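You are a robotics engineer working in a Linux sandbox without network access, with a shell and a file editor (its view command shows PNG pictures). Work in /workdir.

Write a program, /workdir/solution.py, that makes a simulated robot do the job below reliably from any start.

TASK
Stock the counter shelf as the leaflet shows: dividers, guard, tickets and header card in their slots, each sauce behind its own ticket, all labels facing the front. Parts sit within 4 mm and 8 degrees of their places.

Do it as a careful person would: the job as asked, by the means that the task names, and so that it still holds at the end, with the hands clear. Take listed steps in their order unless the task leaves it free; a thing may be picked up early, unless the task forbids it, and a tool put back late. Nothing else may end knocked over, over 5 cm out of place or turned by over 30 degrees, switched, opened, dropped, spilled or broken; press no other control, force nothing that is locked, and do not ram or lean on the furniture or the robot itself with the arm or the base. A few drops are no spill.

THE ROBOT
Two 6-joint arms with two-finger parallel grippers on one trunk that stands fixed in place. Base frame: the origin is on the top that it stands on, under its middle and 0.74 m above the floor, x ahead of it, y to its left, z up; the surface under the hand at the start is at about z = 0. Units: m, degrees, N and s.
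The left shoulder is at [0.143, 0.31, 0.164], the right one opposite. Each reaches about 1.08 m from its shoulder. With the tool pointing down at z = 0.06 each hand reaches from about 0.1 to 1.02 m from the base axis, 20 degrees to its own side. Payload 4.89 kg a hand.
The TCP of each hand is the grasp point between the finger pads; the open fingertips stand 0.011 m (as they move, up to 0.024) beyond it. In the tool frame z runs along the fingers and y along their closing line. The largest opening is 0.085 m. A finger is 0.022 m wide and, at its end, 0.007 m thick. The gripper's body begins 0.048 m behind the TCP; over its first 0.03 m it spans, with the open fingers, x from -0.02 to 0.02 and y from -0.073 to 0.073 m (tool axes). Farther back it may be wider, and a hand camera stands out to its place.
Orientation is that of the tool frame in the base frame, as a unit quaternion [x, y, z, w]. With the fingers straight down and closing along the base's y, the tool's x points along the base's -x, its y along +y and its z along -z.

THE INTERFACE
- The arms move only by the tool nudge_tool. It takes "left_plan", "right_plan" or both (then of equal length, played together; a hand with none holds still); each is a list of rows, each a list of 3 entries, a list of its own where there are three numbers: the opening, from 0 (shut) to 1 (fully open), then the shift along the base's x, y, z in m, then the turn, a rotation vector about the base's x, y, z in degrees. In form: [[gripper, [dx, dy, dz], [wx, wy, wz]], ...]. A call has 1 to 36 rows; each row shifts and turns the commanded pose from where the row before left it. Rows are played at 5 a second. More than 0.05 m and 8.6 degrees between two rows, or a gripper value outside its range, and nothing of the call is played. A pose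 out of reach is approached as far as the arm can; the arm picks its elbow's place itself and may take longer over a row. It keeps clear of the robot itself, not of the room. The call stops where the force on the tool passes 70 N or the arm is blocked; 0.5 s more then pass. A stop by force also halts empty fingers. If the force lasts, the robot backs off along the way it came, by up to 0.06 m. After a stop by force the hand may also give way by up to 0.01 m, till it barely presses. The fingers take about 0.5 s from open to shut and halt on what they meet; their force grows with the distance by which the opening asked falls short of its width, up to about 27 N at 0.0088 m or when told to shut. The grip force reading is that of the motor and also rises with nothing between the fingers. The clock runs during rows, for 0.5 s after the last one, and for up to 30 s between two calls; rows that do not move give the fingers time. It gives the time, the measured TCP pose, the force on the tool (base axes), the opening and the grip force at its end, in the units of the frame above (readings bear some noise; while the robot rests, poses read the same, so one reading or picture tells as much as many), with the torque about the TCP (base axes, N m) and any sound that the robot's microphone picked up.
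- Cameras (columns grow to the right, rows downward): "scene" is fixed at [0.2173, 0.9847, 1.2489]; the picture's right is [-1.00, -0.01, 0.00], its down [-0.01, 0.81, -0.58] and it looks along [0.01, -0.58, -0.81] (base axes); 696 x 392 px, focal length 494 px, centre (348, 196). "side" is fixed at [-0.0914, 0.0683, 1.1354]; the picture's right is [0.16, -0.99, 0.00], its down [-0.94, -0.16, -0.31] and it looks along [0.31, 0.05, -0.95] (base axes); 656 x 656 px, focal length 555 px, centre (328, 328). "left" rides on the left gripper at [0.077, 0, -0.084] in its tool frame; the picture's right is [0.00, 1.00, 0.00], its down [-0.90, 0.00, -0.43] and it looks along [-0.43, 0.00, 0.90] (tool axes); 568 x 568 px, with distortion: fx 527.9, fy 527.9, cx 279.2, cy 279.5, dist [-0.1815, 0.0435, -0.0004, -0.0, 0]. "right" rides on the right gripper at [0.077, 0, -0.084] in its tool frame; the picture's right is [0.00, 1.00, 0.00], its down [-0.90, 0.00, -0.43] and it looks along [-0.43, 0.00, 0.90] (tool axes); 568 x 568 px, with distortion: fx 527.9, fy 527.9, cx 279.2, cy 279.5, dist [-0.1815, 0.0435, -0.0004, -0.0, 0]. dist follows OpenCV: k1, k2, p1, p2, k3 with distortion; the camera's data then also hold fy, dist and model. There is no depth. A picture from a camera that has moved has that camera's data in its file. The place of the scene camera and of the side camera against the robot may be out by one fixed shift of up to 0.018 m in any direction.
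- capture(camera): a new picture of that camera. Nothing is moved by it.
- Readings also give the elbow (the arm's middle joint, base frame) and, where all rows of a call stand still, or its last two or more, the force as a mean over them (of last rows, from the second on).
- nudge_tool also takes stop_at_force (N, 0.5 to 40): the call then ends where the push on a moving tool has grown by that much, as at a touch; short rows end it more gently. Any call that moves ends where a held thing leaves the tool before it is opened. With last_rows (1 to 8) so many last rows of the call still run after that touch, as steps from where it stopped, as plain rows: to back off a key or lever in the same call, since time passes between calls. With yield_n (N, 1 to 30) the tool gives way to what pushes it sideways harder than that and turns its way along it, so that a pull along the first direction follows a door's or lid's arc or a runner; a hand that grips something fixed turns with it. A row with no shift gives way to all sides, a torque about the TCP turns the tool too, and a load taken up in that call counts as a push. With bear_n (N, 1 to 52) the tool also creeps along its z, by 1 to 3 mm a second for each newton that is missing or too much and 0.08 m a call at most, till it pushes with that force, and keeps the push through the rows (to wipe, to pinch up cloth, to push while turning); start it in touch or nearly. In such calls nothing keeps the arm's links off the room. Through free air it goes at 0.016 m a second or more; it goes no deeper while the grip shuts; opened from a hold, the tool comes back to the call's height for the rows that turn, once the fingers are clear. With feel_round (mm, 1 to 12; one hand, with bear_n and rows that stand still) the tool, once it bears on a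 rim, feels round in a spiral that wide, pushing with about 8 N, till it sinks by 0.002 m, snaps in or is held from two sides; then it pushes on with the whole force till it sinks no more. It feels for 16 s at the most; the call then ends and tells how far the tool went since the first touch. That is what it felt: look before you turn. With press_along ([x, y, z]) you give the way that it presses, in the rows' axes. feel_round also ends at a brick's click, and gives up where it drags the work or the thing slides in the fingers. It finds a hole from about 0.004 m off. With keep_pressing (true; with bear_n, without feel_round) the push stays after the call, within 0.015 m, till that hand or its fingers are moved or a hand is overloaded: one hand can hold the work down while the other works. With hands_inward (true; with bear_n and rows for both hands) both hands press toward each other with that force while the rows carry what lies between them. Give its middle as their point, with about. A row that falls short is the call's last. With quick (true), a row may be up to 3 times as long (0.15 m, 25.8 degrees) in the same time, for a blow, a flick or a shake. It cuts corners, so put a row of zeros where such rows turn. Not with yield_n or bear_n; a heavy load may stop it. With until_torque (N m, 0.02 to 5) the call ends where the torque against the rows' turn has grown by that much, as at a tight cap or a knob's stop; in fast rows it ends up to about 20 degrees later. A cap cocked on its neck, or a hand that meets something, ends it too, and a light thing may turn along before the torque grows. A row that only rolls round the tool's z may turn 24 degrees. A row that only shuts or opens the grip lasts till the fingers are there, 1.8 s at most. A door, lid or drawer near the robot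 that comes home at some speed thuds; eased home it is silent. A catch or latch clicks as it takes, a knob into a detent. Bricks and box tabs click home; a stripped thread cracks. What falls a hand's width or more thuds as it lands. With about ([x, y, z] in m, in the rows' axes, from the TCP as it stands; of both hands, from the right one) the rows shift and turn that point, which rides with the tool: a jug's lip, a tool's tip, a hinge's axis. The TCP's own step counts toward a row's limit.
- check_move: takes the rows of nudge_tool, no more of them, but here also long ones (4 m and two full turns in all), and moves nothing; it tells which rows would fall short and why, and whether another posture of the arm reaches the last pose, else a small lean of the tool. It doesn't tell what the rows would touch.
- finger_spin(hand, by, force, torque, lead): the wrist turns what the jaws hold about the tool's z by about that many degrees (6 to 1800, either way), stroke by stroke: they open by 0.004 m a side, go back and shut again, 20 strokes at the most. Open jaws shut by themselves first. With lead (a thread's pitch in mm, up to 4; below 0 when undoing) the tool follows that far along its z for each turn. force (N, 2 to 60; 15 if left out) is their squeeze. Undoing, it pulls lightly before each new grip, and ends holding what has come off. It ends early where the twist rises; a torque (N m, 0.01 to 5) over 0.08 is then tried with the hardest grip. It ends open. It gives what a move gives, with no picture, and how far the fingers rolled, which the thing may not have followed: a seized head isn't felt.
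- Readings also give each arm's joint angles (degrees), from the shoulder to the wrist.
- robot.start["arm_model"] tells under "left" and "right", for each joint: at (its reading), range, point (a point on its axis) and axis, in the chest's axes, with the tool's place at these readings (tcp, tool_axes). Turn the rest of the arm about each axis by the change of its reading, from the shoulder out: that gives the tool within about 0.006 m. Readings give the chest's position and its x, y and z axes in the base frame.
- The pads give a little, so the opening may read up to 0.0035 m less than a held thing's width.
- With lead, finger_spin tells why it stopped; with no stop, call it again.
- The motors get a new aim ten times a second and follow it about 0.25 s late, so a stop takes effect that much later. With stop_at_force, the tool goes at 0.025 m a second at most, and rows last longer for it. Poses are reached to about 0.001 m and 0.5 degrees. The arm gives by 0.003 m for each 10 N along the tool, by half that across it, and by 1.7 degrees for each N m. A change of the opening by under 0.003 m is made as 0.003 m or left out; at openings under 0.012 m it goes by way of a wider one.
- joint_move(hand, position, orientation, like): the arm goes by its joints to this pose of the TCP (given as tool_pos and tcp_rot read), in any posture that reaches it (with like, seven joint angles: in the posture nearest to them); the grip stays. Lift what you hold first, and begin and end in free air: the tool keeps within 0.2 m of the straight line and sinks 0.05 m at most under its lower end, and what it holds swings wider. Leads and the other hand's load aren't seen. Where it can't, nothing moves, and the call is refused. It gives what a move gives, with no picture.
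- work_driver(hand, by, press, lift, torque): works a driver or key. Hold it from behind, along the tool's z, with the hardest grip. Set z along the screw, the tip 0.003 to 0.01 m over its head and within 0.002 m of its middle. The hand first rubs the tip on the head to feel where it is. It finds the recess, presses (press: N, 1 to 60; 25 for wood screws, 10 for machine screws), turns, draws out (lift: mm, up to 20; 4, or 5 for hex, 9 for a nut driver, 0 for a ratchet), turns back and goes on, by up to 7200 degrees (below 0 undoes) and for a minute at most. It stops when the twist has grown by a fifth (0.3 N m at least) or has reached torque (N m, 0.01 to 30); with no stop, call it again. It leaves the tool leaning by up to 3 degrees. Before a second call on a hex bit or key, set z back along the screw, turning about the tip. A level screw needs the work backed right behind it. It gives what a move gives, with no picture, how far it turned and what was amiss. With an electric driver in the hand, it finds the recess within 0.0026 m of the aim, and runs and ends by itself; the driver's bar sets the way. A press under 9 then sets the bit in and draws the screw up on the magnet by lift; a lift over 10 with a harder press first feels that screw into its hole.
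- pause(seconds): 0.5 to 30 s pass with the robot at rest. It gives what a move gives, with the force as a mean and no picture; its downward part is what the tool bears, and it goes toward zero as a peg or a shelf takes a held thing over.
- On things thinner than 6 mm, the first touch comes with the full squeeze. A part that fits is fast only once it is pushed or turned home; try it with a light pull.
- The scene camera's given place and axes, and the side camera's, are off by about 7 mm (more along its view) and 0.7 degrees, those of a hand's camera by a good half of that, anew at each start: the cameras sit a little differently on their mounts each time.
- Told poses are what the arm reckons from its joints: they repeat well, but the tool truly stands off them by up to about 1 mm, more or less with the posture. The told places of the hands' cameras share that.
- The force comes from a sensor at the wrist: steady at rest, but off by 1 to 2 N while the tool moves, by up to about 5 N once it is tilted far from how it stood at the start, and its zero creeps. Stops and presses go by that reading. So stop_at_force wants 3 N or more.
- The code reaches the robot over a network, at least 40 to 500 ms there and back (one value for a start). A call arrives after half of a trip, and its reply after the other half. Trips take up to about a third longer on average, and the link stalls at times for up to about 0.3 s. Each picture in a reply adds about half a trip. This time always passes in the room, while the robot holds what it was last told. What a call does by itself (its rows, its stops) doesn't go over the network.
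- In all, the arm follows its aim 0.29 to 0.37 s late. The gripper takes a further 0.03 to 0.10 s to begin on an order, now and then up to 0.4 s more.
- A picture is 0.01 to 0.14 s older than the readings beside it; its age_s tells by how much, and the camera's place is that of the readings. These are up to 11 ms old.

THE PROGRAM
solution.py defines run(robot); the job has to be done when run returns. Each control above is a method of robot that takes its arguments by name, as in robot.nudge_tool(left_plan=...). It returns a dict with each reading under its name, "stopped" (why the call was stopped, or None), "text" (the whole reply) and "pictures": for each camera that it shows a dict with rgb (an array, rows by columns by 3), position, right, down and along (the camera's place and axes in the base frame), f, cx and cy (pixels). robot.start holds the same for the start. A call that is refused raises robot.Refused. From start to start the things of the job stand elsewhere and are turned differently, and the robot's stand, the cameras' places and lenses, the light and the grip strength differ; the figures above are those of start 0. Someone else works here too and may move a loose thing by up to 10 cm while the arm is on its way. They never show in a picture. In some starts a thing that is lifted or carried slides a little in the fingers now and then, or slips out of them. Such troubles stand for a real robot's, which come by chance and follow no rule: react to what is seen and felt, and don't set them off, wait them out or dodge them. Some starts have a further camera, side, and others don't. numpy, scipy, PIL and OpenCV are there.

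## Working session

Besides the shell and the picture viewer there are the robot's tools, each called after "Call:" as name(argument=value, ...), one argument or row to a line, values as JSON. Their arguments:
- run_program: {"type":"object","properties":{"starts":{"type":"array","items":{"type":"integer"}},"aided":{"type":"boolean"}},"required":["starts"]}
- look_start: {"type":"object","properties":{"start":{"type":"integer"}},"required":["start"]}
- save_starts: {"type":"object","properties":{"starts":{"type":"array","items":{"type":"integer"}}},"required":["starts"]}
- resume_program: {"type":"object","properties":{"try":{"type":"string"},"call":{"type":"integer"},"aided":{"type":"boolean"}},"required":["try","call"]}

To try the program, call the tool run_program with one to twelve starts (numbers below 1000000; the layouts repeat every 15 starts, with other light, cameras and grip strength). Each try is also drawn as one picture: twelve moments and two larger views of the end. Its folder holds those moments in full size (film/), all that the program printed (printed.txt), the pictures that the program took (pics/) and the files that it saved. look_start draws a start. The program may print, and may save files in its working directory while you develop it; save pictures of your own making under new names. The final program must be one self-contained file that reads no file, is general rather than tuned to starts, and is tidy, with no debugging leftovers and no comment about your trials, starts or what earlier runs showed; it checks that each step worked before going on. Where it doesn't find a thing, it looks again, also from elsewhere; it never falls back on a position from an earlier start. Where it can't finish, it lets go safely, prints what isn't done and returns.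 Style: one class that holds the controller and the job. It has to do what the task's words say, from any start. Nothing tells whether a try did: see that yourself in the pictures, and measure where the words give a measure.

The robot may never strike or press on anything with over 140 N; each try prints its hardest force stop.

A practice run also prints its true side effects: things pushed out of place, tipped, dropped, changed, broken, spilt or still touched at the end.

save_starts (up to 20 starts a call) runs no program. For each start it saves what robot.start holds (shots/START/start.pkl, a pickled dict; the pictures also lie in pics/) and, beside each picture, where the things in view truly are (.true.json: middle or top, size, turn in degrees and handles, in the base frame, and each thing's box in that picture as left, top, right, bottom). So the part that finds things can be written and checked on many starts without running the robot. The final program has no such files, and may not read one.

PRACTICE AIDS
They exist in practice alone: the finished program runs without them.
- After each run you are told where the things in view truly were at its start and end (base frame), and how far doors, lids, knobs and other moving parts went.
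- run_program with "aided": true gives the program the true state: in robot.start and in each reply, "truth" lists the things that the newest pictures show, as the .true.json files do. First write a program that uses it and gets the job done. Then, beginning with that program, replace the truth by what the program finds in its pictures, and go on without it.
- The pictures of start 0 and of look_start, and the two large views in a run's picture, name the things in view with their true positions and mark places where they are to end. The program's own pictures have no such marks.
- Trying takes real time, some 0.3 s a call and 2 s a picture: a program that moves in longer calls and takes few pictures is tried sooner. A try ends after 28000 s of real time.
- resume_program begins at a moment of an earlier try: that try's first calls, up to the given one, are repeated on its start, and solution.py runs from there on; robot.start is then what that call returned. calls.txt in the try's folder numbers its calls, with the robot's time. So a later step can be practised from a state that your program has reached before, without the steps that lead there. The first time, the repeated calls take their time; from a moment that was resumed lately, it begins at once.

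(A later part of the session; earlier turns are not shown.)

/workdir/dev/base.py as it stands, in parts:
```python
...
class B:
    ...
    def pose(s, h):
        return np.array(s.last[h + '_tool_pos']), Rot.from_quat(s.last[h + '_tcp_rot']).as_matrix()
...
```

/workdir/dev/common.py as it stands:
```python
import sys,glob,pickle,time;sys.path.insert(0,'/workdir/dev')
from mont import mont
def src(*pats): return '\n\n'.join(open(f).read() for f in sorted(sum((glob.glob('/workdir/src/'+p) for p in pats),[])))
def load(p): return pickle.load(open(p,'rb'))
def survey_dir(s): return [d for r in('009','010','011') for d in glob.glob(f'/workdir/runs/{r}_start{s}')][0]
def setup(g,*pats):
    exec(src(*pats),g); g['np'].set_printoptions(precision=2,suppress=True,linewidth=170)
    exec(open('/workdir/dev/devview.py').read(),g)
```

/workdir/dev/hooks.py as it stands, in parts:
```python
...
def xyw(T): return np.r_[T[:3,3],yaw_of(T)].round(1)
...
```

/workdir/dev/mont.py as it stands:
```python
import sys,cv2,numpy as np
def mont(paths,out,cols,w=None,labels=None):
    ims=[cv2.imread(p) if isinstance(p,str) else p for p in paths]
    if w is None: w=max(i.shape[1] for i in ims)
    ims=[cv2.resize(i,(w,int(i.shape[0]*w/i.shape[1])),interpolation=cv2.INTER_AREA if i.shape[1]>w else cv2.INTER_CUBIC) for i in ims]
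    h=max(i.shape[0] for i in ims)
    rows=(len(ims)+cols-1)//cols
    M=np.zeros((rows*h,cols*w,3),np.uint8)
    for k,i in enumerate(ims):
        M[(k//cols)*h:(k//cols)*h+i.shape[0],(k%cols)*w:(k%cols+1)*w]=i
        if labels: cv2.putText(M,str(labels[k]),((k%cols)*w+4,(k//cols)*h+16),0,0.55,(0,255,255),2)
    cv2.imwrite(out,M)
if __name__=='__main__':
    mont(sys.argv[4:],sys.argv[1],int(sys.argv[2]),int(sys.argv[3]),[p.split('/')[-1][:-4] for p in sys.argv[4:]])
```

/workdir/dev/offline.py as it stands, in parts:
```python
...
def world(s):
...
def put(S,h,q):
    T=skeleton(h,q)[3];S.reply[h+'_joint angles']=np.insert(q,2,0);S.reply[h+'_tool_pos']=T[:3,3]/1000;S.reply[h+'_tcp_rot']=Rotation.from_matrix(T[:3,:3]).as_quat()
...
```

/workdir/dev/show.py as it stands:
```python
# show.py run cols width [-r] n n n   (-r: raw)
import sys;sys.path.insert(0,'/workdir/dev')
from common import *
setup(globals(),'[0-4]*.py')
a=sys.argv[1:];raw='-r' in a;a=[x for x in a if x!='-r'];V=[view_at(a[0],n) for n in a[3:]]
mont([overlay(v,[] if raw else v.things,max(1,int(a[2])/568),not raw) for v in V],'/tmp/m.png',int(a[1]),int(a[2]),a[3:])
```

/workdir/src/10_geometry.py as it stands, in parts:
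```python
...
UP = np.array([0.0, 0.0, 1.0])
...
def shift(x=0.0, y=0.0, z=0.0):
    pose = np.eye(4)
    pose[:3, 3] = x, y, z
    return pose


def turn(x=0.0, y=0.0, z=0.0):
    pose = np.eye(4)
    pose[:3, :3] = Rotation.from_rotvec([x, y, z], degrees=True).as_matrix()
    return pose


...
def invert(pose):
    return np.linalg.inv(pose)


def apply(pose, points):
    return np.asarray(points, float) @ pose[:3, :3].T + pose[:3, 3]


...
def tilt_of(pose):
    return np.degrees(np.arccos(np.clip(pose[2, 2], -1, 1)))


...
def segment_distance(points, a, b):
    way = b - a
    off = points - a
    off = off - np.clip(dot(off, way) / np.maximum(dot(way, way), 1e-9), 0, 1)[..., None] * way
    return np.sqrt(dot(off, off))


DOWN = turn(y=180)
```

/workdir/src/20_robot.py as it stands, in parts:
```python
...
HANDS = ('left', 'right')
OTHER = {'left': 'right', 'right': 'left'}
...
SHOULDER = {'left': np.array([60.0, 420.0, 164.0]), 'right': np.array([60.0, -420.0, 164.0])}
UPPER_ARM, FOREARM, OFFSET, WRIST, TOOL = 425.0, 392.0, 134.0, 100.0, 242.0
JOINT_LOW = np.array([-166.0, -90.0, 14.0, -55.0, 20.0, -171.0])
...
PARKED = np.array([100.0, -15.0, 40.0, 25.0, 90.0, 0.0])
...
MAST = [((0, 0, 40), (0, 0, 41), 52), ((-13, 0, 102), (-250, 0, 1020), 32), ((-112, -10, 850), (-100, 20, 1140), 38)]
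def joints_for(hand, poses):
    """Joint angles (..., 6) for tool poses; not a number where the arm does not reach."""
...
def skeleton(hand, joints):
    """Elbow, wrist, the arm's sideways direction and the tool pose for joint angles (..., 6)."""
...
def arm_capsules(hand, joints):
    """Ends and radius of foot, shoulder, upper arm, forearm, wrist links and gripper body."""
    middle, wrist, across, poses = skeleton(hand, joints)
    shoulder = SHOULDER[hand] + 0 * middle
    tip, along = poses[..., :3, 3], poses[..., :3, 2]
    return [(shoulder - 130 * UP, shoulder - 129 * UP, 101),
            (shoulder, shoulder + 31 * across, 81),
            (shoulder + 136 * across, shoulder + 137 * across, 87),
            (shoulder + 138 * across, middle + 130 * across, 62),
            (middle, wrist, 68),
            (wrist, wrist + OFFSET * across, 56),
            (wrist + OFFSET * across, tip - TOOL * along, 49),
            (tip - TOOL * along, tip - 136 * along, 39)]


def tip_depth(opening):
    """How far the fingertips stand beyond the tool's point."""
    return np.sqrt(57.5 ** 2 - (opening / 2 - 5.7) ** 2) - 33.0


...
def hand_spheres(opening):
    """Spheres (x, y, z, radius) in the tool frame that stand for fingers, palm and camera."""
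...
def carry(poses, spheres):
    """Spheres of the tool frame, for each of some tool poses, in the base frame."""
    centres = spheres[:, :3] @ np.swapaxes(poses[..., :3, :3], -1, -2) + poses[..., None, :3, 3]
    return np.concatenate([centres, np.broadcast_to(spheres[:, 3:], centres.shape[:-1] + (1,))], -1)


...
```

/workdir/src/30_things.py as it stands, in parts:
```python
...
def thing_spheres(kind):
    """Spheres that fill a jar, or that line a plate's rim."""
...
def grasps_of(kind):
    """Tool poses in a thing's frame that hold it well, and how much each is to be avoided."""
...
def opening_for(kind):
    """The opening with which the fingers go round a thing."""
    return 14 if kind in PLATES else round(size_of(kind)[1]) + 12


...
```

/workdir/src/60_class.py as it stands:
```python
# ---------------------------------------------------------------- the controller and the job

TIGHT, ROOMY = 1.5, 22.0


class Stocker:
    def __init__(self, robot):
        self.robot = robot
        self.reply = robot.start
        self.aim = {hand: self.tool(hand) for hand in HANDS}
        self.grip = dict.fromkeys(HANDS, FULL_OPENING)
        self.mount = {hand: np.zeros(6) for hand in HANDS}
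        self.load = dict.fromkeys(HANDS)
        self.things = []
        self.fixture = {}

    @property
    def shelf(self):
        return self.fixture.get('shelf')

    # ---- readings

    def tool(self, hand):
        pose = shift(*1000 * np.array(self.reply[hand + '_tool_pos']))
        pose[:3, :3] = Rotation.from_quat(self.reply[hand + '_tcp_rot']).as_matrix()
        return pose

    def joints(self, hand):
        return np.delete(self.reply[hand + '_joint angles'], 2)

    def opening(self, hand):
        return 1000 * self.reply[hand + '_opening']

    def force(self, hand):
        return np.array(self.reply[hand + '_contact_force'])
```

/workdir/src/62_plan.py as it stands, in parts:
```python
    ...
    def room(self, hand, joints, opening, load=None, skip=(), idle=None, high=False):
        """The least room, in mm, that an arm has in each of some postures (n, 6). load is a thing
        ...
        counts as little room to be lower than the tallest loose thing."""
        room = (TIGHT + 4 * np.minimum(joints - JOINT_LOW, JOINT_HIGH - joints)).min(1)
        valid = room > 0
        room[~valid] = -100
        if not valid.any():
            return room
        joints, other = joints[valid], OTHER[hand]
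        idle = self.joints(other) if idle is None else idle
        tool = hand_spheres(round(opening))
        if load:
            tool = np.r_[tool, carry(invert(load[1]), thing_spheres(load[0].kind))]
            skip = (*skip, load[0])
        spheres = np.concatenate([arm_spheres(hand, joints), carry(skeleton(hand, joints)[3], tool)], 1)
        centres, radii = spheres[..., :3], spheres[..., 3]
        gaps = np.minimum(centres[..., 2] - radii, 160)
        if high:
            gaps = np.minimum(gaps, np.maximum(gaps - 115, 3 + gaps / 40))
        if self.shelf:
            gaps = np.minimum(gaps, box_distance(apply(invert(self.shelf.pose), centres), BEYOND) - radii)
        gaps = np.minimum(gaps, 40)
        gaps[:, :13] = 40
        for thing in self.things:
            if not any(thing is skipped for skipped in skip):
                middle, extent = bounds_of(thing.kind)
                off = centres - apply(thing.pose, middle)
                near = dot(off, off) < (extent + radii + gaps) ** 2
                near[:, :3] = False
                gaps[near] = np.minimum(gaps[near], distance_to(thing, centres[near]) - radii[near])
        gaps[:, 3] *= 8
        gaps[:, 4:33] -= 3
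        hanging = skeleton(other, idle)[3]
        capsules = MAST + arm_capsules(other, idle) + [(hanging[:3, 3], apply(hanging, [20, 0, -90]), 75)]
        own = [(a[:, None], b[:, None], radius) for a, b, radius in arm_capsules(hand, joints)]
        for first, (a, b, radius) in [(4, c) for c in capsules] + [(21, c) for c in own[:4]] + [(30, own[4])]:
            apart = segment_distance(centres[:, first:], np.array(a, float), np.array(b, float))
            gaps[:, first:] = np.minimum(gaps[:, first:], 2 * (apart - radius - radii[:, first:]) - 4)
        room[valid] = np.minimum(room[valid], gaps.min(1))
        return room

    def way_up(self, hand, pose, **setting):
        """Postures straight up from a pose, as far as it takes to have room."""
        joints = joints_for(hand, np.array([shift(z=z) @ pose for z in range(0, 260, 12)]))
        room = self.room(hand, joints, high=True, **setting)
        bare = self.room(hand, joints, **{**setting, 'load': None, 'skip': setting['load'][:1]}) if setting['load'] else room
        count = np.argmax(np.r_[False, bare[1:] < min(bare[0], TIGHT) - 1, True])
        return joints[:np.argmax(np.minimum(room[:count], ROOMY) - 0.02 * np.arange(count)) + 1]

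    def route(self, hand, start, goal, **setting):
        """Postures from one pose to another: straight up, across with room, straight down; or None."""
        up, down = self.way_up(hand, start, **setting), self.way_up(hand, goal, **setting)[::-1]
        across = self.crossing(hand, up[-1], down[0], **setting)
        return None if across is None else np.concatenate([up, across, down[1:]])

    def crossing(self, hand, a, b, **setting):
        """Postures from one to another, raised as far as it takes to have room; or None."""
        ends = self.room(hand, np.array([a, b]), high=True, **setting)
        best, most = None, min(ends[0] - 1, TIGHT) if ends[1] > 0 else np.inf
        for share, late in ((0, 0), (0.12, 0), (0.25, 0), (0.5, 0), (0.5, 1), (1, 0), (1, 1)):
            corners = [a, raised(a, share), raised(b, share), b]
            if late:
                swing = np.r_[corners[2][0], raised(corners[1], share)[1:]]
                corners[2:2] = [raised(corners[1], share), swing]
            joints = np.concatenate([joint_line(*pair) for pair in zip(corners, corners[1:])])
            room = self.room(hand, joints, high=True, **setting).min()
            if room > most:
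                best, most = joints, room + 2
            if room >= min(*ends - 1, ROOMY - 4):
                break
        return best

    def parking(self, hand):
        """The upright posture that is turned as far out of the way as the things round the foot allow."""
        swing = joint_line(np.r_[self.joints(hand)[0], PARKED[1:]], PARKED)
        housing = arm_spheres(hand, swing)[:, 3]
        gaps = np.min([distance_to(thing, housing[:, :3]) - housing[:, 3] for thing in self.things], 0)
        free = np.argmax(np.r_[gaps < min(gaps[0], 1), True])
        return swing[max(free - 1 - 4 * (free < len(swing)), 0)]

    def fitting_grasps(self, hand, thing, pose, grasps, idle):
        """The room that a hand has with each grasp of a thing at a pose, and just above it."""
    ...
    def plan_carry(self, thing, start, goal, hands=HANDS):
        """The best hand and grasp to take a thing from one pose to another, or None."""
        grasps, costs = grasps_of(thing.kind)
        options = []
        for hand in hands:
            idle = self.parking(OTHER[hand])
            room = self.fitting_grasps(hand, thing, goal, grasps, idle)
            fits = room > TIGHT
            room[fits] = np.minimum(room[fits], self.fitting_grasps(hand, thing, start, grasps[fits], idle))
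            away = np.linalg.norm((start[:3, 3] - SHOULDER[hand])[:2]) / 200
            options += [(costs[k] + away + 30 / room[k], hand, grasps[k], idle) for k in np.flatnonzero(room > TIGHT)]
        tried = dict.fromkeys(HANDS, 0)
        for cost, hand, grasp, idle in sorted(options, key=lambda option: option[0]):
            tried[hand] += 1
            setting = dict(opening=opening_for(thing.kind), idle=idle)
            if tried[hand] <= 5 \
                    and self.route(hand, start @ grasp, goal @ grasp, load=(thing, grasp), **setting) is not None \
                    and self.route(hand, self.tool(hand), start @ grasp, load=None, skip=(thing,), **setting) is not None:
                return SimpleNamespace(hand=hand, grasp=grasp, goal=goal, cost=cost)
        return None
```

View /workdir/start0/pics/000_scene.png

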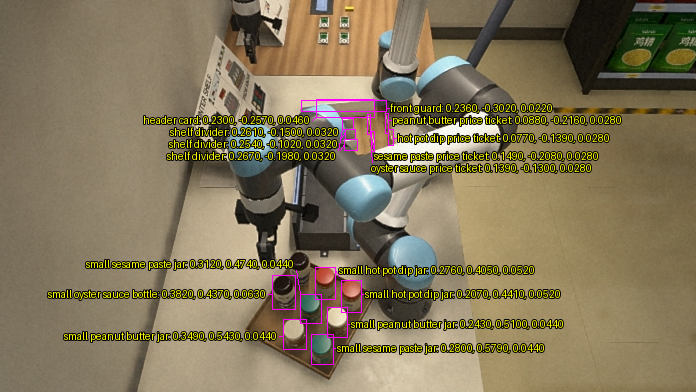

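View /workdir/start0/pics/000_side.png

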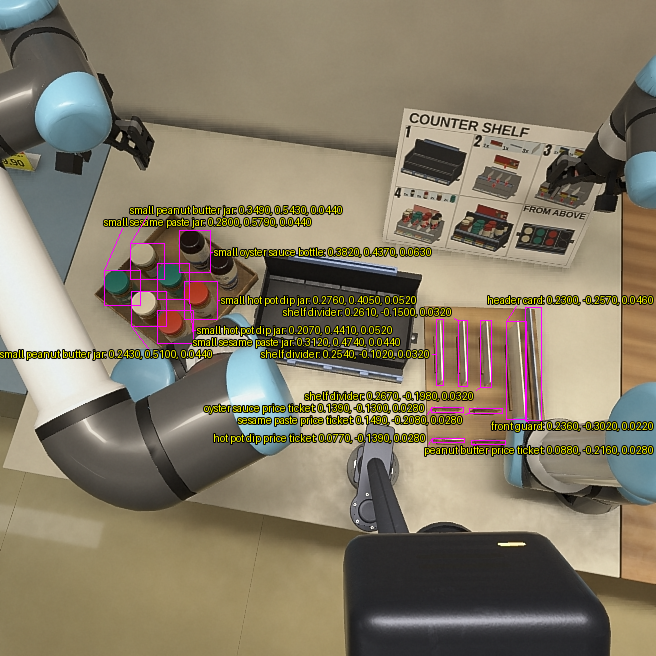

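```bash
cd /workdir; python3 - <<'E'
p='src/62_plan.py';s=open(p).read()
s=s.replace("""        tool = hand_spheres(round(opening))
        if load:
            tool = np.r_[tool, carry(invert(load[1]), thing_spheres(load[0].kind))]
            skip = (*skip, load[0])
""","""        tool, held = hand_spheres(round(opening)), np.zeros((0, 4))
        if load:
            held, skip = carry(invert(load[1]), thing_spheres(load[0].kind)), (*skip, load[0])
""")
s=s.replace("carry(skeleton(hand, joints)[3], tool)], 1)","carry(skeleton(hand, joints)[3], np.r_[tool, held])], 1)")
s=s.replace("""        gaps[:, 4:33] -= 3
""","""        gaps[:, 4:33] -= 3
        radii[:, 33 + len(tool):] += 6
""")
s=s.replace("""        count = np.argmax(np.r_[False, bare[1:] < min(bare[0], TIGHT) - 1, True])
""","""        blocked = (bare < min(bare[0], TIGHT) - 1) | (room < min(room[0], SEATED))
        count = np.argmax(np.r_[False, blocked[1:], True])
""")
s=s.replace("""        for cost, hand, grasp, idle in sorted(options, key=lambda option: option[0]):
            tried[hand] += 1
            setting = dict(opening=opening_for(thing.kind), idle=idle)
            if tried[hand] <= 5 \\
                    and self.route(hand, start @ grasp, goal @ grasp, load=(thing, grasp), **setting) is not None \\
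                    and self.route(hand, self.tool(hand), start @ grasp, load=None, skip=(thing,), **setting) is not None:
                return SimpleNamespace(hand=hand, grasp=grasp, goal=goal, cost=cost)
""","""        for cost, hand, grasp, idle in sorted(options, key=lambda option: option[0]):
            tried[hand] += 1
            if tried[hand] > 8:
                continue
            setting = dict(opening=opening_for(thing.kind), idle=idle)
            way = self.route(hand, start @ grasp, goal @ grasp, load=(thing, grasp), **setting)
            if way is not None and self.room(hand, way, load=(thing, grasp), **setting).min() > SEATED \\
                    and self.route(hand, self.tool(hand), start @ grasp, load=None, skip=(thing,), **setting) is not None:
                return SimpleNamespace(hand=hand, grasp=grasp, goal=goal, cost=cost)
""")
s=s.replace("best, most = None, min(ends[0] - 1, TIGHT) if ends[1] > 0 else np.inf","best, most = None, min(ends[0] - 1, TIGHT) if ends[1] > 0 and (ends[0] > 0 or not setting['load']) else np.inf")
open(p,'w').write(s)
p='src/60_class.py';s=open(p).read()
s=s.replace("TIGHT, ROOMY = 1.5, 22.0","SEATED, TIGHT, ROOMY = -3.0, 1.5, 22.0")
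open(p,'w').write(s)
E
export OMP_NUM_THREADS=1; (python3 dev/offline.py 0 1 2 3 4 5 6 7 > /tmp/o1 &  python3 dev/offline.py 8 9 10 11 12 13 14 > /tmp/o2; wait); cat /tmp/o1 /tmp/o2
```

```text
0: park 100 100 div:r0(4) div:r0(4) div:r0(4) hea:r9(5) gua:FAIL@[ 235. -301.    8.] tic:r9(12) tic:l0(12) tic:r0(10) tic:r0(11) oys:l0(3) oys:l0(3) hot:r0(14) hot:l0(5) ses:l0(6) ses:l0(4) pea:l0(6) pea:l0(4)  13
1: park 100 100 div:r0(5) div:r0(4) div:r0(4) hea:r0(3) gua:r0(12) tic:l9(19) tic:l0(13) tic:l0(13) tic:r9(12) oys:l0(4) oys:l0(3) hot:l10(8) hot:l0(6) ses:l0(6) ses:l0(5) pea:l0(6) pea:l0(4)  11
2: park 100 100 div:r0(4) div:r0(4) div:r0(4) hea:l0(5) gua:FAIL@[ 205. -316.   -1.] tic:r9(12) tic:l0(12) tic:r0(11) tic:r0(11) oys:l0(3) oys:l0(4) hot:r10(11) hot:l0(5) ses:l0(6) ses:l0(4) pea:l0(7) pea:l0(5)  13
3: park 100 100 div:r0(5) div:r0(4) div:r0(5) hea:r0(3) gua:r0(12) tic:r0(10) tic:r0(10) tic:r0(11) tic:r0(11) oys:l0(4) oys:l0(4) hot:l10(8) hot:l0(6) ses:l0(6) ses:l0(5) pea:l0(6) pea:l0(5)  9
4: park 100 100 div:r0(4) div:r0(4) div:r0(6) hea:r0(3) gua:l0(14) tic:l0(12) tic:r0(10) tic:r0(11) tic:r0(11) oys:l0(3) oys:l0(3) hot:l10(8) hot:l0(6) ses:l0(6) ses:l0(4) pea:l0(6) pea:l0(4)  8
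5: park 100 100 div:r0(4) div:r0(4) div:r0(4) hea:r0(3) gua:r0(12) tic:l0(17) tic:r9(12) tic:l0(13) tic:FAIL@[ 173. -363.  -70.] oys:l0(3) oys:l0(4) hot:l10(8) hot:l0(6) ses:r0(9) ses:l0(4) pea:l0(5) pea:l0(4)  6
6: park 100 100 div:r0(4) div:r0(4) div:r0(4) hea:r0(4) gua:FAIL@[ 298. -462.    4.] tic:l0(13) tic:l0(13) tic:l0(13) tic:FAIL@[ 155. -368.  -86.] oys:l0(3) oys:l0(3) hot:l10(8) hot:l0(6) ses:r0(9) ses:l0(4) pea:l0(5) pea:l0(4)  10
7: park 100 100 div:r0(5) div:r0(4) div:r0(4) hea:r0(3) gua:r0(12) tic:l0(13) tic:l0(13) tic:l0(13) tic:r0(10) oys:l0(3) oys:l0(4) hot:l10(8) hot:l0(6) ses:r0(8) ses:l0(4) pea:l0(5) pea:r0(7)  7
8: park 100 100 div:r0(4) div:r0(4) div:r0(4) hea:r0(3) gua:r0(12) tic:l9(15) tic:l0(13) tic:l0(13) tic:r0(10) oys:l0(3) oys:l0(3) hot:l10(8) hot:l0(6) ses:r0(9) ses:l0(4) pea:r0(8) pea:l0(4)  9
9: park 100 100 div:r0(4) div:r0(4) div:r0(4) hea:r0(3) gua:r0(12) tic:l9(19) tic:l0(13) tic:l0(13) tic:r9(12) oys:l0(3) oys:l0(3) hot:l10(8) hot:l0(6) ses:r0(9) ses:l0(4) pea:l0(5) pea:l0(4)  9
10: park 100 100 div:r0(4) div:r0(4) div:r0(4) hea:r0(2) gua:r0(12) tic:l18(25) tic:l0(13) tic:l0(13) tic:r9(12) oys:l0(3) oys:l0(3) hot:l10(8) hot:l0(6) ses:r0(8) ses:l0(4) pea:l0(6) pea:l10(6)  8
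11: park 100 100 div:r0(5) div:r0(4) div:r0(4) hea:r0(3) gua:r0(12) tic:l0(13) tic:r0(10) tic:r0(10) tic:r0(11) oys:l0(3) oys:l0(3) hot:l10(8) hot:l0(6) ses:r0(9) ses:l0(4) pea:l0(6) pea:l0(4)  6
12: park 100 100 div:r0(5) div:r0(4) div:r0(4) hea:r0(3) gua:r0(12) tic:l0(13) tic:r9(12) tic:r9(12) tic:r0(10) oys:l0(3) oys:l0(3) hot:l10(8) hot:l0(6) ses:l0(6) ses:l0(4) pea:r0(8) pea:l0(4)  6
13: park 100 100 div:r0(4) div:r0(4) div:r0(5) hea:r0(2) gua:r0(12) tic:l0(14) tic:l0(13) tic:FAIL@[ 183. -453.  -86.] tic:FAIL@[ 178. -375.  -86.] oys:l0(3) oys:l0(3) hot:l10(8) hot:l0(6) ses:r0(8) ses:l0(4) pea:l0(6) pea:l10(6)  7
14: park 100 100 div:r0(5) div:r0(4) div:r0(4) hea:r9(5) gua:l0(15) tic:l0(13) tic:r0(10) tic:l0(13) tic:r0(10) oys:l0(4) oys:l0(4) hot:l10(8) hot:l0(6) ses:l0(7) ses:l0(5) pea:l0(6) pea:l0(5)  9
```

```bash
cd /workdir; cat > /tmp/g.py <<'E'
import sys;A=sys.argv[1:];sys.argv=sys.argv[:1]
exec(open('/workdir/dev/offline.py').read())
for s in (0,2,6):
    S,job=world(s)
    for t in job[:3]+job[4:5]: t.pose=t.place
    t=job[3];G,C=grasps_of('guard')
    for h in HANDS:
        for hh in HANDS: put(S,hh,S.parking(hh))
        idle=S.parking(OTHER[h]);r=np.minimum(S.fitting_grasps(h,t,t.pose,G,idle),S.fitting_grasps(h,t,t.place,G,idle))
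        ks=[k for k in np.argsort(C) if r[k]>TIGHT];print(s,h,len(ks))
        for k in ks[:3]:
            J=joints_for(h,np.array([shift(z=z)@t.pose@G[k] for z in range(0,200,24)]))
            print('   ',G[k][:3,3].round(),round(180-tilt_of(G[k])),round(r[k],1),S.room(h,J,14,load=(t,G[k]),idle=idle).round(),J[0].round())
E
python3 /tmp/g.py; python3 dev/mont.py /tmp/m.png 3 620 shots/2/pics/*side.png shots/6/pics/*scene.png shots/13/pics/*scene.png 2>&1 | tail -1; ls shots/2/pics shots/6/pics shots/13/pics shots/5/pics
```

```text
0 left 36
    [-20.  -0.  38.] 0 3.4 [-18. -18. -14.   1.  24.  23.  22.  23.  34.] [  67.   42.   77.  119.   90. -105.]
    [-20.   0.  38.] 0 3.4 [-18. -18. -14.   1.  24.  23.  22.  23.  34.] [ 67.  42.  77. 119.  90.  75.]
    [20.  0. 38.] 0 3.4 [-18. -18. -14.   1.  24.  23.  22.  23.  34.] [ 64.  43.  76. 119.  90.  72.]
0 right 0
2 left 35
    [-20.  -0.  38.] 0 3.4 [-6. -6. -2. 12. 34. 34. 34. 35. 37.] [  70.   43.   76.  118.   90. -111.]
    [-20.   0.  38.] 0 3.4 [-6. -6. -2. 12. 34. 34. 34. 35. 37.] [ 70.  43.  76. 118.  90.  69.]
    [20.  0. 38.] 0 3.4 [-6. -6. -2. 12. 34. 34. 34. 35. 37.] [ 67.  44.  73. 118.  90.  66.]
2 right 0
6 left 5
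    [-42.  -0.  39.] 9 3.1 [ -15.  -15.  -11. -100. -100. -100. -100. -100. -100.] [  71.   71.   22.   95.   99. -104.]
    [-42.   0.  39.] 9 3.1 [ -15.  -15.  -11. -100. -100. -100. -100. -100. -100.] [71. 71. 22. 95. 99. 76.]
    [-28.   0.  40.] 18 4.2 [ -15.  -15.  -11.    1. -100. -100. -100. -100. -100.] [ 73.  71.  25.  99. 108.  77.]
6 right 20
    [20.  0. 38.] 0 3.4 [-15. -15. -11.   4.  27.  24.  23.  24.  35.] [-40. -22. 156. 133.  90. -44.]
    [20. -0. 38.] 0 3.4 [-15. -15. -11.   4.  27.  24.  23.  24.  35.] [-40. -22. 156. 133.  90. 136.]
    [38. -0. 38.] 0 3.4 [-15. -15. -11.   4.  27.  25.  24.  25.  36.] [-37. -18. 153. 136.  90. 139.]
shots/13/pics:
000_left.json
000_left.png
000_left.true.json
000_right.json
000_right.png
000_right.true.json
000_scene.json
000_scene.png
000_scene.true.json
000_side.json
000_side.png
000_side.true.json

shots/2/pics:
000_left.json
000_left.png
000_left.true.json
000_right.json
000_right.png
000_right.true.json
000_scene.json
000_scene.png
000_scene.true.json
000_side.json
000_side.png
000_side.true.json

shots/5/pics:
000_left.json
000_left.png
000_left.true.json
000_right.json
000_right.png
000_right.true.json
000_scene.json
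000_scene.png
000_scene.true.json
000_side.json
000_side.png
000_side.true.json

shots/6/pics:
000_left.json
000_left.png
000_left.true.json
000_right.json
000_right.png
000_right.true.json
000_scene.json
000_scene.png
000_scene.true.json
000_side.json
000_side.png
000_side.true.json
```

```bash
cd /workdir; python3 - <<'E'
import sys;sys.path.insert(0,'dev')
from mont import *
L=[]
for s in (0,6,13,5):
    a=cv2.imread(f'shots/{s}/pics/000_side.png')[260:600,316:656];L.append(cv2.resize(a,(510,510),interpolation=cv2.INTER_CUBIC))
for s in (0,6):
    a=cv2.imread(f'shots/{s}/pics/000_scene.png')[20:240,260:480];L.append(cv2.resize(a,(510,510),interpolation=cv2.INTER_CUBIC))
mont(L,'/tmp/m.png',3,510,[0,6,13,5,0,6])
E
```

```text
(no output)
```

View /tmp/m.png

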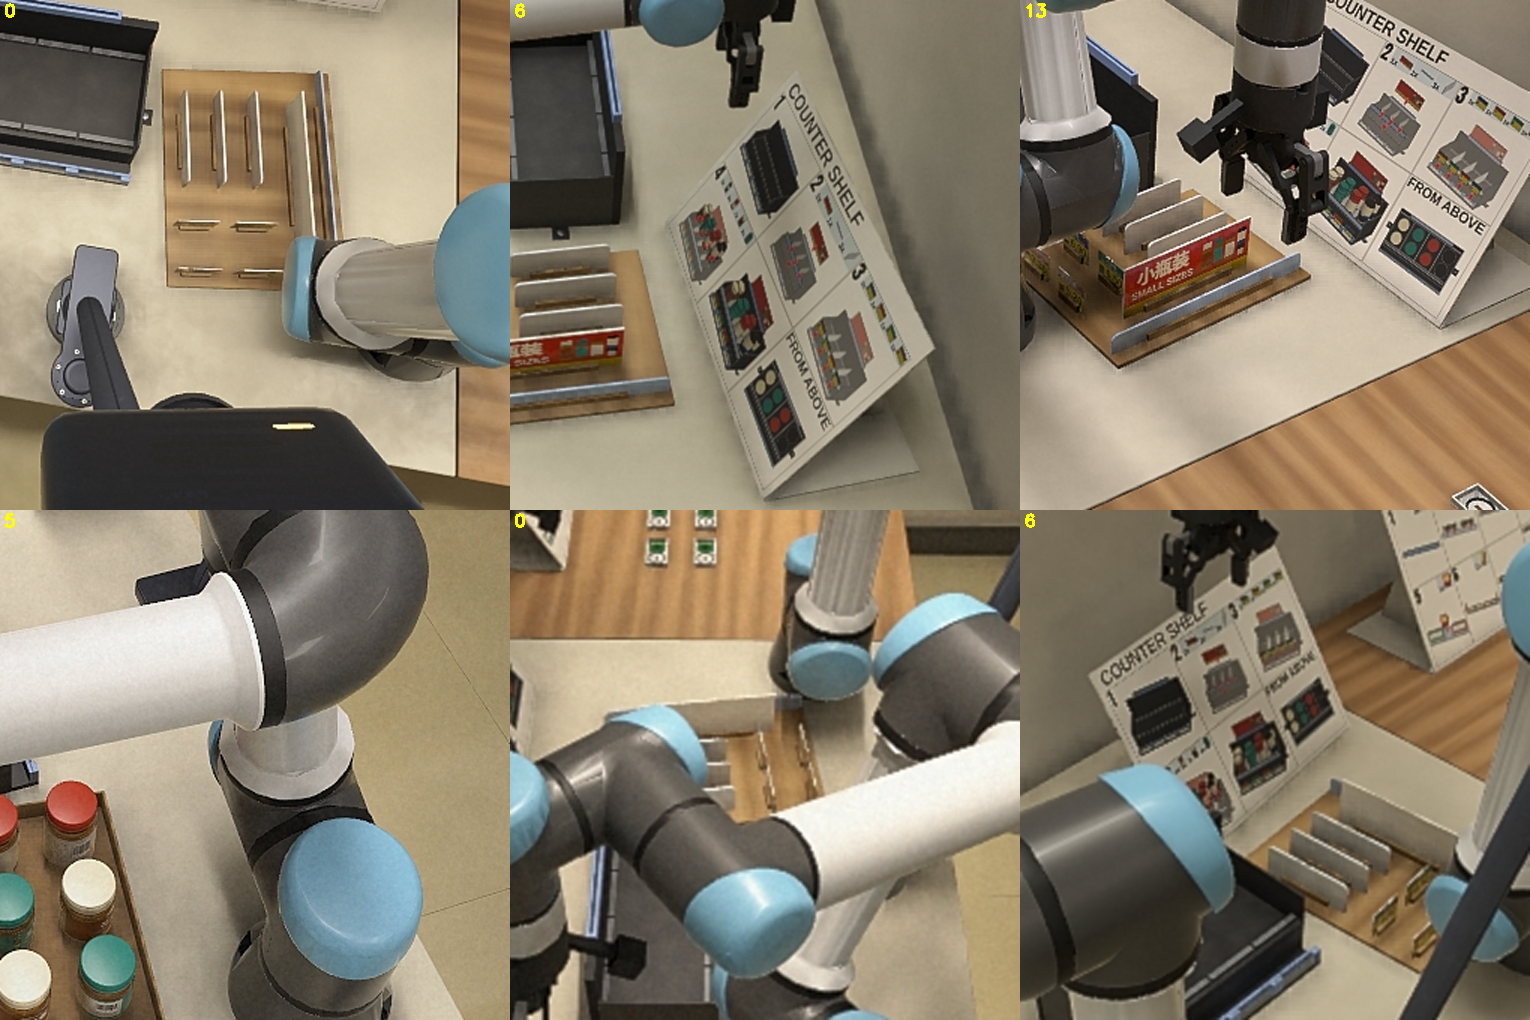

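```bash
cd /workdir; cat > /tmp/g.py <<'E'
import sys;A=sys.argv[1:];sys.argv=sys.argv[:1]
exec(open('/workdir/dev/offline.py').read())
for s,i in ((5,7),(6,5),(13,5),(13,7),(6,7),(5,5)):
    S,job=world(s);t=job[i]
    for u in job[:9]:
        if u is not t: u.pose=u.place
    G=[];N=[]
    for offset, tilt, flip in product(range(-24,25,8), range(-81, 82, 9), (0, 180)):
        tip = 40-12 + 11 * abs(np.sin(np.radians(tilt)))
        G.append(shift(offset, 0, tip) @ turn(y=tilt) @ turn(z=flip) @ DOWN @ shift(z=-tip_depth(1.6)));N.append((offset,tilt,flip))
    G=np.array(G);print(s,i,xyw(t.pose))
    for h in HANDS:
      for pk in ((100,60,130,160) if h=='left' else (100,)):
        idle=np.r_[pk,PARKED[1:]];r=S.fitting_grasps(h,t,t.pose,G,idle);g=S.fitting_grasps(h,t,t.place,G,idle)
        print('  ',h,pk,[(N[k],round(r[k]),round(g[k])) for k in np.argsort(-r)[:4]],np.minimum(r,g).max().round(1))
E
python3 /tmp/g.py
```

```text
5 7 [ 172.8 -362.6    8.   -69.6]
   left 100 [((-24, -36, 0), 22, -5), ((-24, -45, 0), 22, -6), ((-24, -27, 0), 22, -1), ((-16, -45, 0), 20, -6)] -1.0
   left 60 [((-24, -36, 0), 22, -5), ((-24, -45, 0), 22, -6), ((-24, -27, 0), 21, -1), ((-16, -45, 0), 20, -6)] -1.0
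   left 130 [((-24, -36, 0), 22, -5), ((-24, -45, 0), 22, -6), ((-24, -27, 0), 22, -1), ((-16, -45, 0), 20, -6)] -1.0
   left 160 [((-24, -36, 0), 22, -5), ((-24, -45, 0), 22, -6), ((-24, -27, 0), 22, -1), ((-16, -45, 0), 20, -6)] -1.0
   right 100 [((-24, -54, 0), 22, -14), ((-16, -54, 0), 17, -14), ((-8, -54, 0), 12, -14), ((-24, -63, 0), 12, -20)] -6.2
6 5 [ 155.1 -368.4    8.   -85.5]
   left 100 [((-24, -36, 180), 6, -100), ((-24, -36, 0), 6, -100), ((-24, -27, 180), 3, -100), ((-24, -27, 0), 3, -100)] -3.0
   left 60 [((-24, -36, 180), 6, -100), ((-24, -36, 0), 6, -100), ((-24, -27, 180), 3, -100), ((-24, -27, 0), 3, -100)] -3.0
   left 130 [((-24, -36, 180), 6, -100), ((-24, -36, 0), 6, -100), ((-24, -27, 180), 3, -100), ((-24, -27, 0), 3, -100)] -3.0
   left 160 [((-24, -36, 180), 6, -100), ((-24, -36, 0), 6, -100), ((-24, -27, 180), 3, -100), ((-24, -27, 0), 3, -100)] -3.0
   right 100 [((-24, -72, 180), 14, -39), ((-24, -63, 180), 12, -26), ((-24, -63, 0), 12, -24), ((-24, -54, 180), 10, -24)] -2.0
13 5 [ 183.3 -452.7    8.   -86.2]
   left 100 [((16, 0, 0), -5, 3), ((16, 0, 180), -5, 3), ((24, -9, 180), -11, 3), ((24, -9, 0), -11, 3)] -4.8
   left 60 [((16, 0, 0), -5, 3), ((16, 0, 180), -5, 3), ((24, -9, 180), -11, 3), ((24, -9, 0), -11, 3)] -4.8
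   left 130 [((16, 0, 0), -5, 3), ((16, 0, 180), -5, 3), ((24, -9, 180), -11, 3), ((24, -9, 0), -11, 3)] -4.8
   left 160 [((24, 0, 180), -3, -1), ((24, 0, 0), -3, -1), ((16, 0, 0), -9, 3), ((16, 0, 180), -9, 3)] -3.2
   right 100 [((16, 54, 0), -4, -100), ((-24, 72, 0), -6, -100), ((-16, 72, 0), -10, -100), ((0, 63, 0), -10, -100)] -40.8
13 7 [ 178.1 -374.8    8.   -86.2]
   left 100 [((-24, -36, 180), 22, -5), ((-24, -36, 0), 22, -5), ((-24, -27, 0), 22, -1), ((-24, -27, 180), 22, -1)] -0.9
   left 60 [((-24, -36, 180), 22, -5), ((-24, -36, 0), 22, -5), ((-24, -27, 0), 22, -1), ((-24, -27, 180), 22, -1)] -0.9
   left 130 [((-24, -36, 180), 22, -5), ((-24, -36, 0), 22, -5), ((-24, -27, 0), 22, -1), ((-24, -27, 180), 22, -1)] -0.9
   left 160 [((-24, -36, 180), 22, -5), ((-24, -36, 0), 22, -5), ((-24, -27, 0), 22, -1), ((-24, -27, 180), 22, -1)] -0.9
   right 100 [((-24, -54, 0), 22, -14), ((-24, -45, 0), 21, -6), ((-16, -54, 0), 20, -14), ((-8, -54, 0), 19, -14)] -4.6
6 7 [ 149.  -290.7    8.   -85.5]
   left 100 [((-24, -36, 180), 22, -5), ((-24, -36, 0), 22, -5), ((-24, -27, 180), 22, -1), ((-24, -27, 0), 22, -1)] 3.3
   left 60 [((-24, -36, 180), 22, -5), ((-24, -36, 0), 22, -5), ((-24, -27, 180), 22, -1), ((-24, -27, 0), 22, -1)] 3.3
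   left 130 [((-24, -36, 180), 22, -5), ((-24, -36, 0), 22, -5), ((-24, -27, 180), 22, -1), ((-24, -27, 0), 22, -1)] 3.3
   left 160 [((-24, -36, 180), 22, -5), ((-24, -36, 0), 22, -5), ((-24, -27, 180), 22, -1), ((-24, -27, 0), 22, -1)] 3.3
   right 100 [((-24, -36, 0), 22, -5), ((-24, -36, 180), 22, -5), ((-24, -27, 180), 22, -1), ((-24, -27, 0), 22, -1)] 1.8
5 5 [ 200.  -435.7    8.   -69.6]
   left 100 [((24, 0, 0), 18, -1), ((16, 0, 0), 18, 3), ((24, -9, 0), 11, 3), ((8, 0, 0), 9, 3)] 3.3
   left 60 [((24, 0, 0), 18, -1), ((16, 0, 0), 18, 3), ((24, -9, 0), 11, 3), ((8, 0, 0), 9, 3)] 3.3
   left 130 [((24, 0, 0), 18, -1), ((16, 0, 0), 18, 3), ((24, -9, 0), 11, 3), ((8, 0, 0), 9, 3)] 3.3
   left 160 [((24, 0, 0), 18, -1), ((16, 0, 0), 18, 3), ((24, -9, 0), 11, 3), ((8, 0, 0), 9, 3)] 3.3
   right 100 [((24, 36, 0), -28, -5), ((0, 45, 0), -35, -6), ((16, 36, 0), -41, -5), ((8, 45, 0), -43, -6)] -27.7
```

```bash
cd /workdir; python3 - <<'E'
p='src/62_plan.py';s=open(p).read()
old=s[s.index("        radii[:, 33 + len(tool):] += 6"):s.index("        room[valid] = np.minimum(room[valid], gaps.min(1))")]
new='''        hanging = skeleton(other, idle)[3]
        capsules = MAST + arm_capsules(other, idle) + [(hanging[:3, 3], apply(hanging, [20, 0, -90]), 75)]
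        own = [(a[:, None], b[:, None], radius) for a, b, radius in arm_capsules(hand, joints)]
        for first, (a, b, radius) in [(4, c) for c in capsules] + [(21, c) for c in own[:4]] + [(30, own[4])]:
            apart = segment_distance(centres[:, first:], np.array(a, float), np.array(b, float)) - radius
            apart[:, 33 + len(tool) - first:] += 18 if radius == FOOT else -6
            gaps[:, first:] = np.minimum(gaps[:, first:], 2 * (apart - radii[:, first:]) - 4)
'''
s=s.replace(old,new);open(p,'w').write(s)
p='src/20_robot.py';s=open(p).read()
s=s.replace("UPPER_ARM, FOREARM, OFFSET, WRIST, TOOL = 425.0, 392.0, 134.0, 100.0, 242.0","FOOT, UPPER_ARM, FOREARM, OFFSET, WRIST, TOOL = 101.0, 425.0, 392.0, 134.0, 100.0, 242.0").replace("shoulder - 129 * UP, 101)","shoulder - 129 * UP, FOOT)")
open(p,'w').write(s)
E
export OMP_NUM_THREADS=1; (python3 dev/offline.py 0 2 > /tmp/o1 &  python3 dev/offline.py 6 4 > /tmp/o2; wait); cat /tmp/o1 /tmp/o2; python3 dev/show.py 016 4 400 -r 15 16 17 18; head -c 1500 runs/016*/log.txt | tail -5; tail -3 runs/016*/log.txt; grep -c . runs/016*/calls.txt
```

```text
0: park 100 100 div:r0(4) div:r0(4) div:r0(4) hea:r9(5) gua:l0(14) tic:r9(12) tic:l0(12) tic:r0(10) tic:r0(11) oys:l0(3) oys:l0(3) hot:r0(14) hot:l0(5) ses:l0(6) ses:l0(4) pea:l0(6) pea:l0(4)  9
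2: park 100 100 div:r0(4) div:r0(4) div:r0(4) hea:l0(5) gua:l0(14) tic:r9(12) tic:l0(12) tic:r0(11) tic:r0(11) oys:l0(3) oys:l0(4) hot:r10(11) hot:l0(5) ses:l0(6) ses:l0(4) pea:l0(7) pea:l0(5)  9
6: park 100 100 div:r0(4) div:r0(4) div:r0(4) hea:r0(4) gua:r0(12) tic:l0(13) tic:l0(13) tic:l0(13) tic:FAIL@[ 155. -368.  -86.] oys:l0(3) oys:l0(3) hot:l10(8) hot:l0(6) ses:r0(9) ses:l0(4) pea:l0(5) pea:l0(4)  9
4: park 100 100 div:r0(4) div:r0(4) div:r0(6) hea:r0(3) gua:l0(14) tic:l0(12) tic:r0(10) tic:r0(11) tic:r0(11) oys:l0(3) oys:l0(3) hot:l10(8) hot:l0(6) ses:l0(6) ses:l0(4) pea:l0(6) pea:l0(4)  8
 play r n9 t31 [ 325.9 -106.4  547. ] err [ 0.4  0.7 -0. ] [ 0.1   0.05 -0.09] F [-0.7  0.6  0.1] T [-0.09, -0.08, -0.02] op 85.2   
pic 6 right t 30.7
 play r n13 t34 [ 352.1 -163.8  544.3] err [0.7 0.6 0.2] [ 0.15  0.16 -0.02] F [0.1 0.1 0.3] T [-0.01, 0.04, -0.02] op 85.2   
pic 7 right t 34.5
 play r n9 t38 [ 358.7 -228.5  548.3] err [ 0.8  0.4 -0. ] [-0.18 -0.06  0.08] F [-0.8  play r n1 t422 [236.8  30.6  60. ] err [0. 0. 0.] [0. 0. 0.] F [0.  0.4 1.3] T [-0.06, 0.02, 0.02] op 14.0   
 play r n9 t425 [236.8  30.6 100. ] err [-0.5 -0.2 -0.2] [0. 0. 0.] F [-0.2 -0.1  0.2] T [0.01, -0.01, 0.0] op 14.0 {'stop_at_force': 5}  
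pic 37 right t 424.7
260
```

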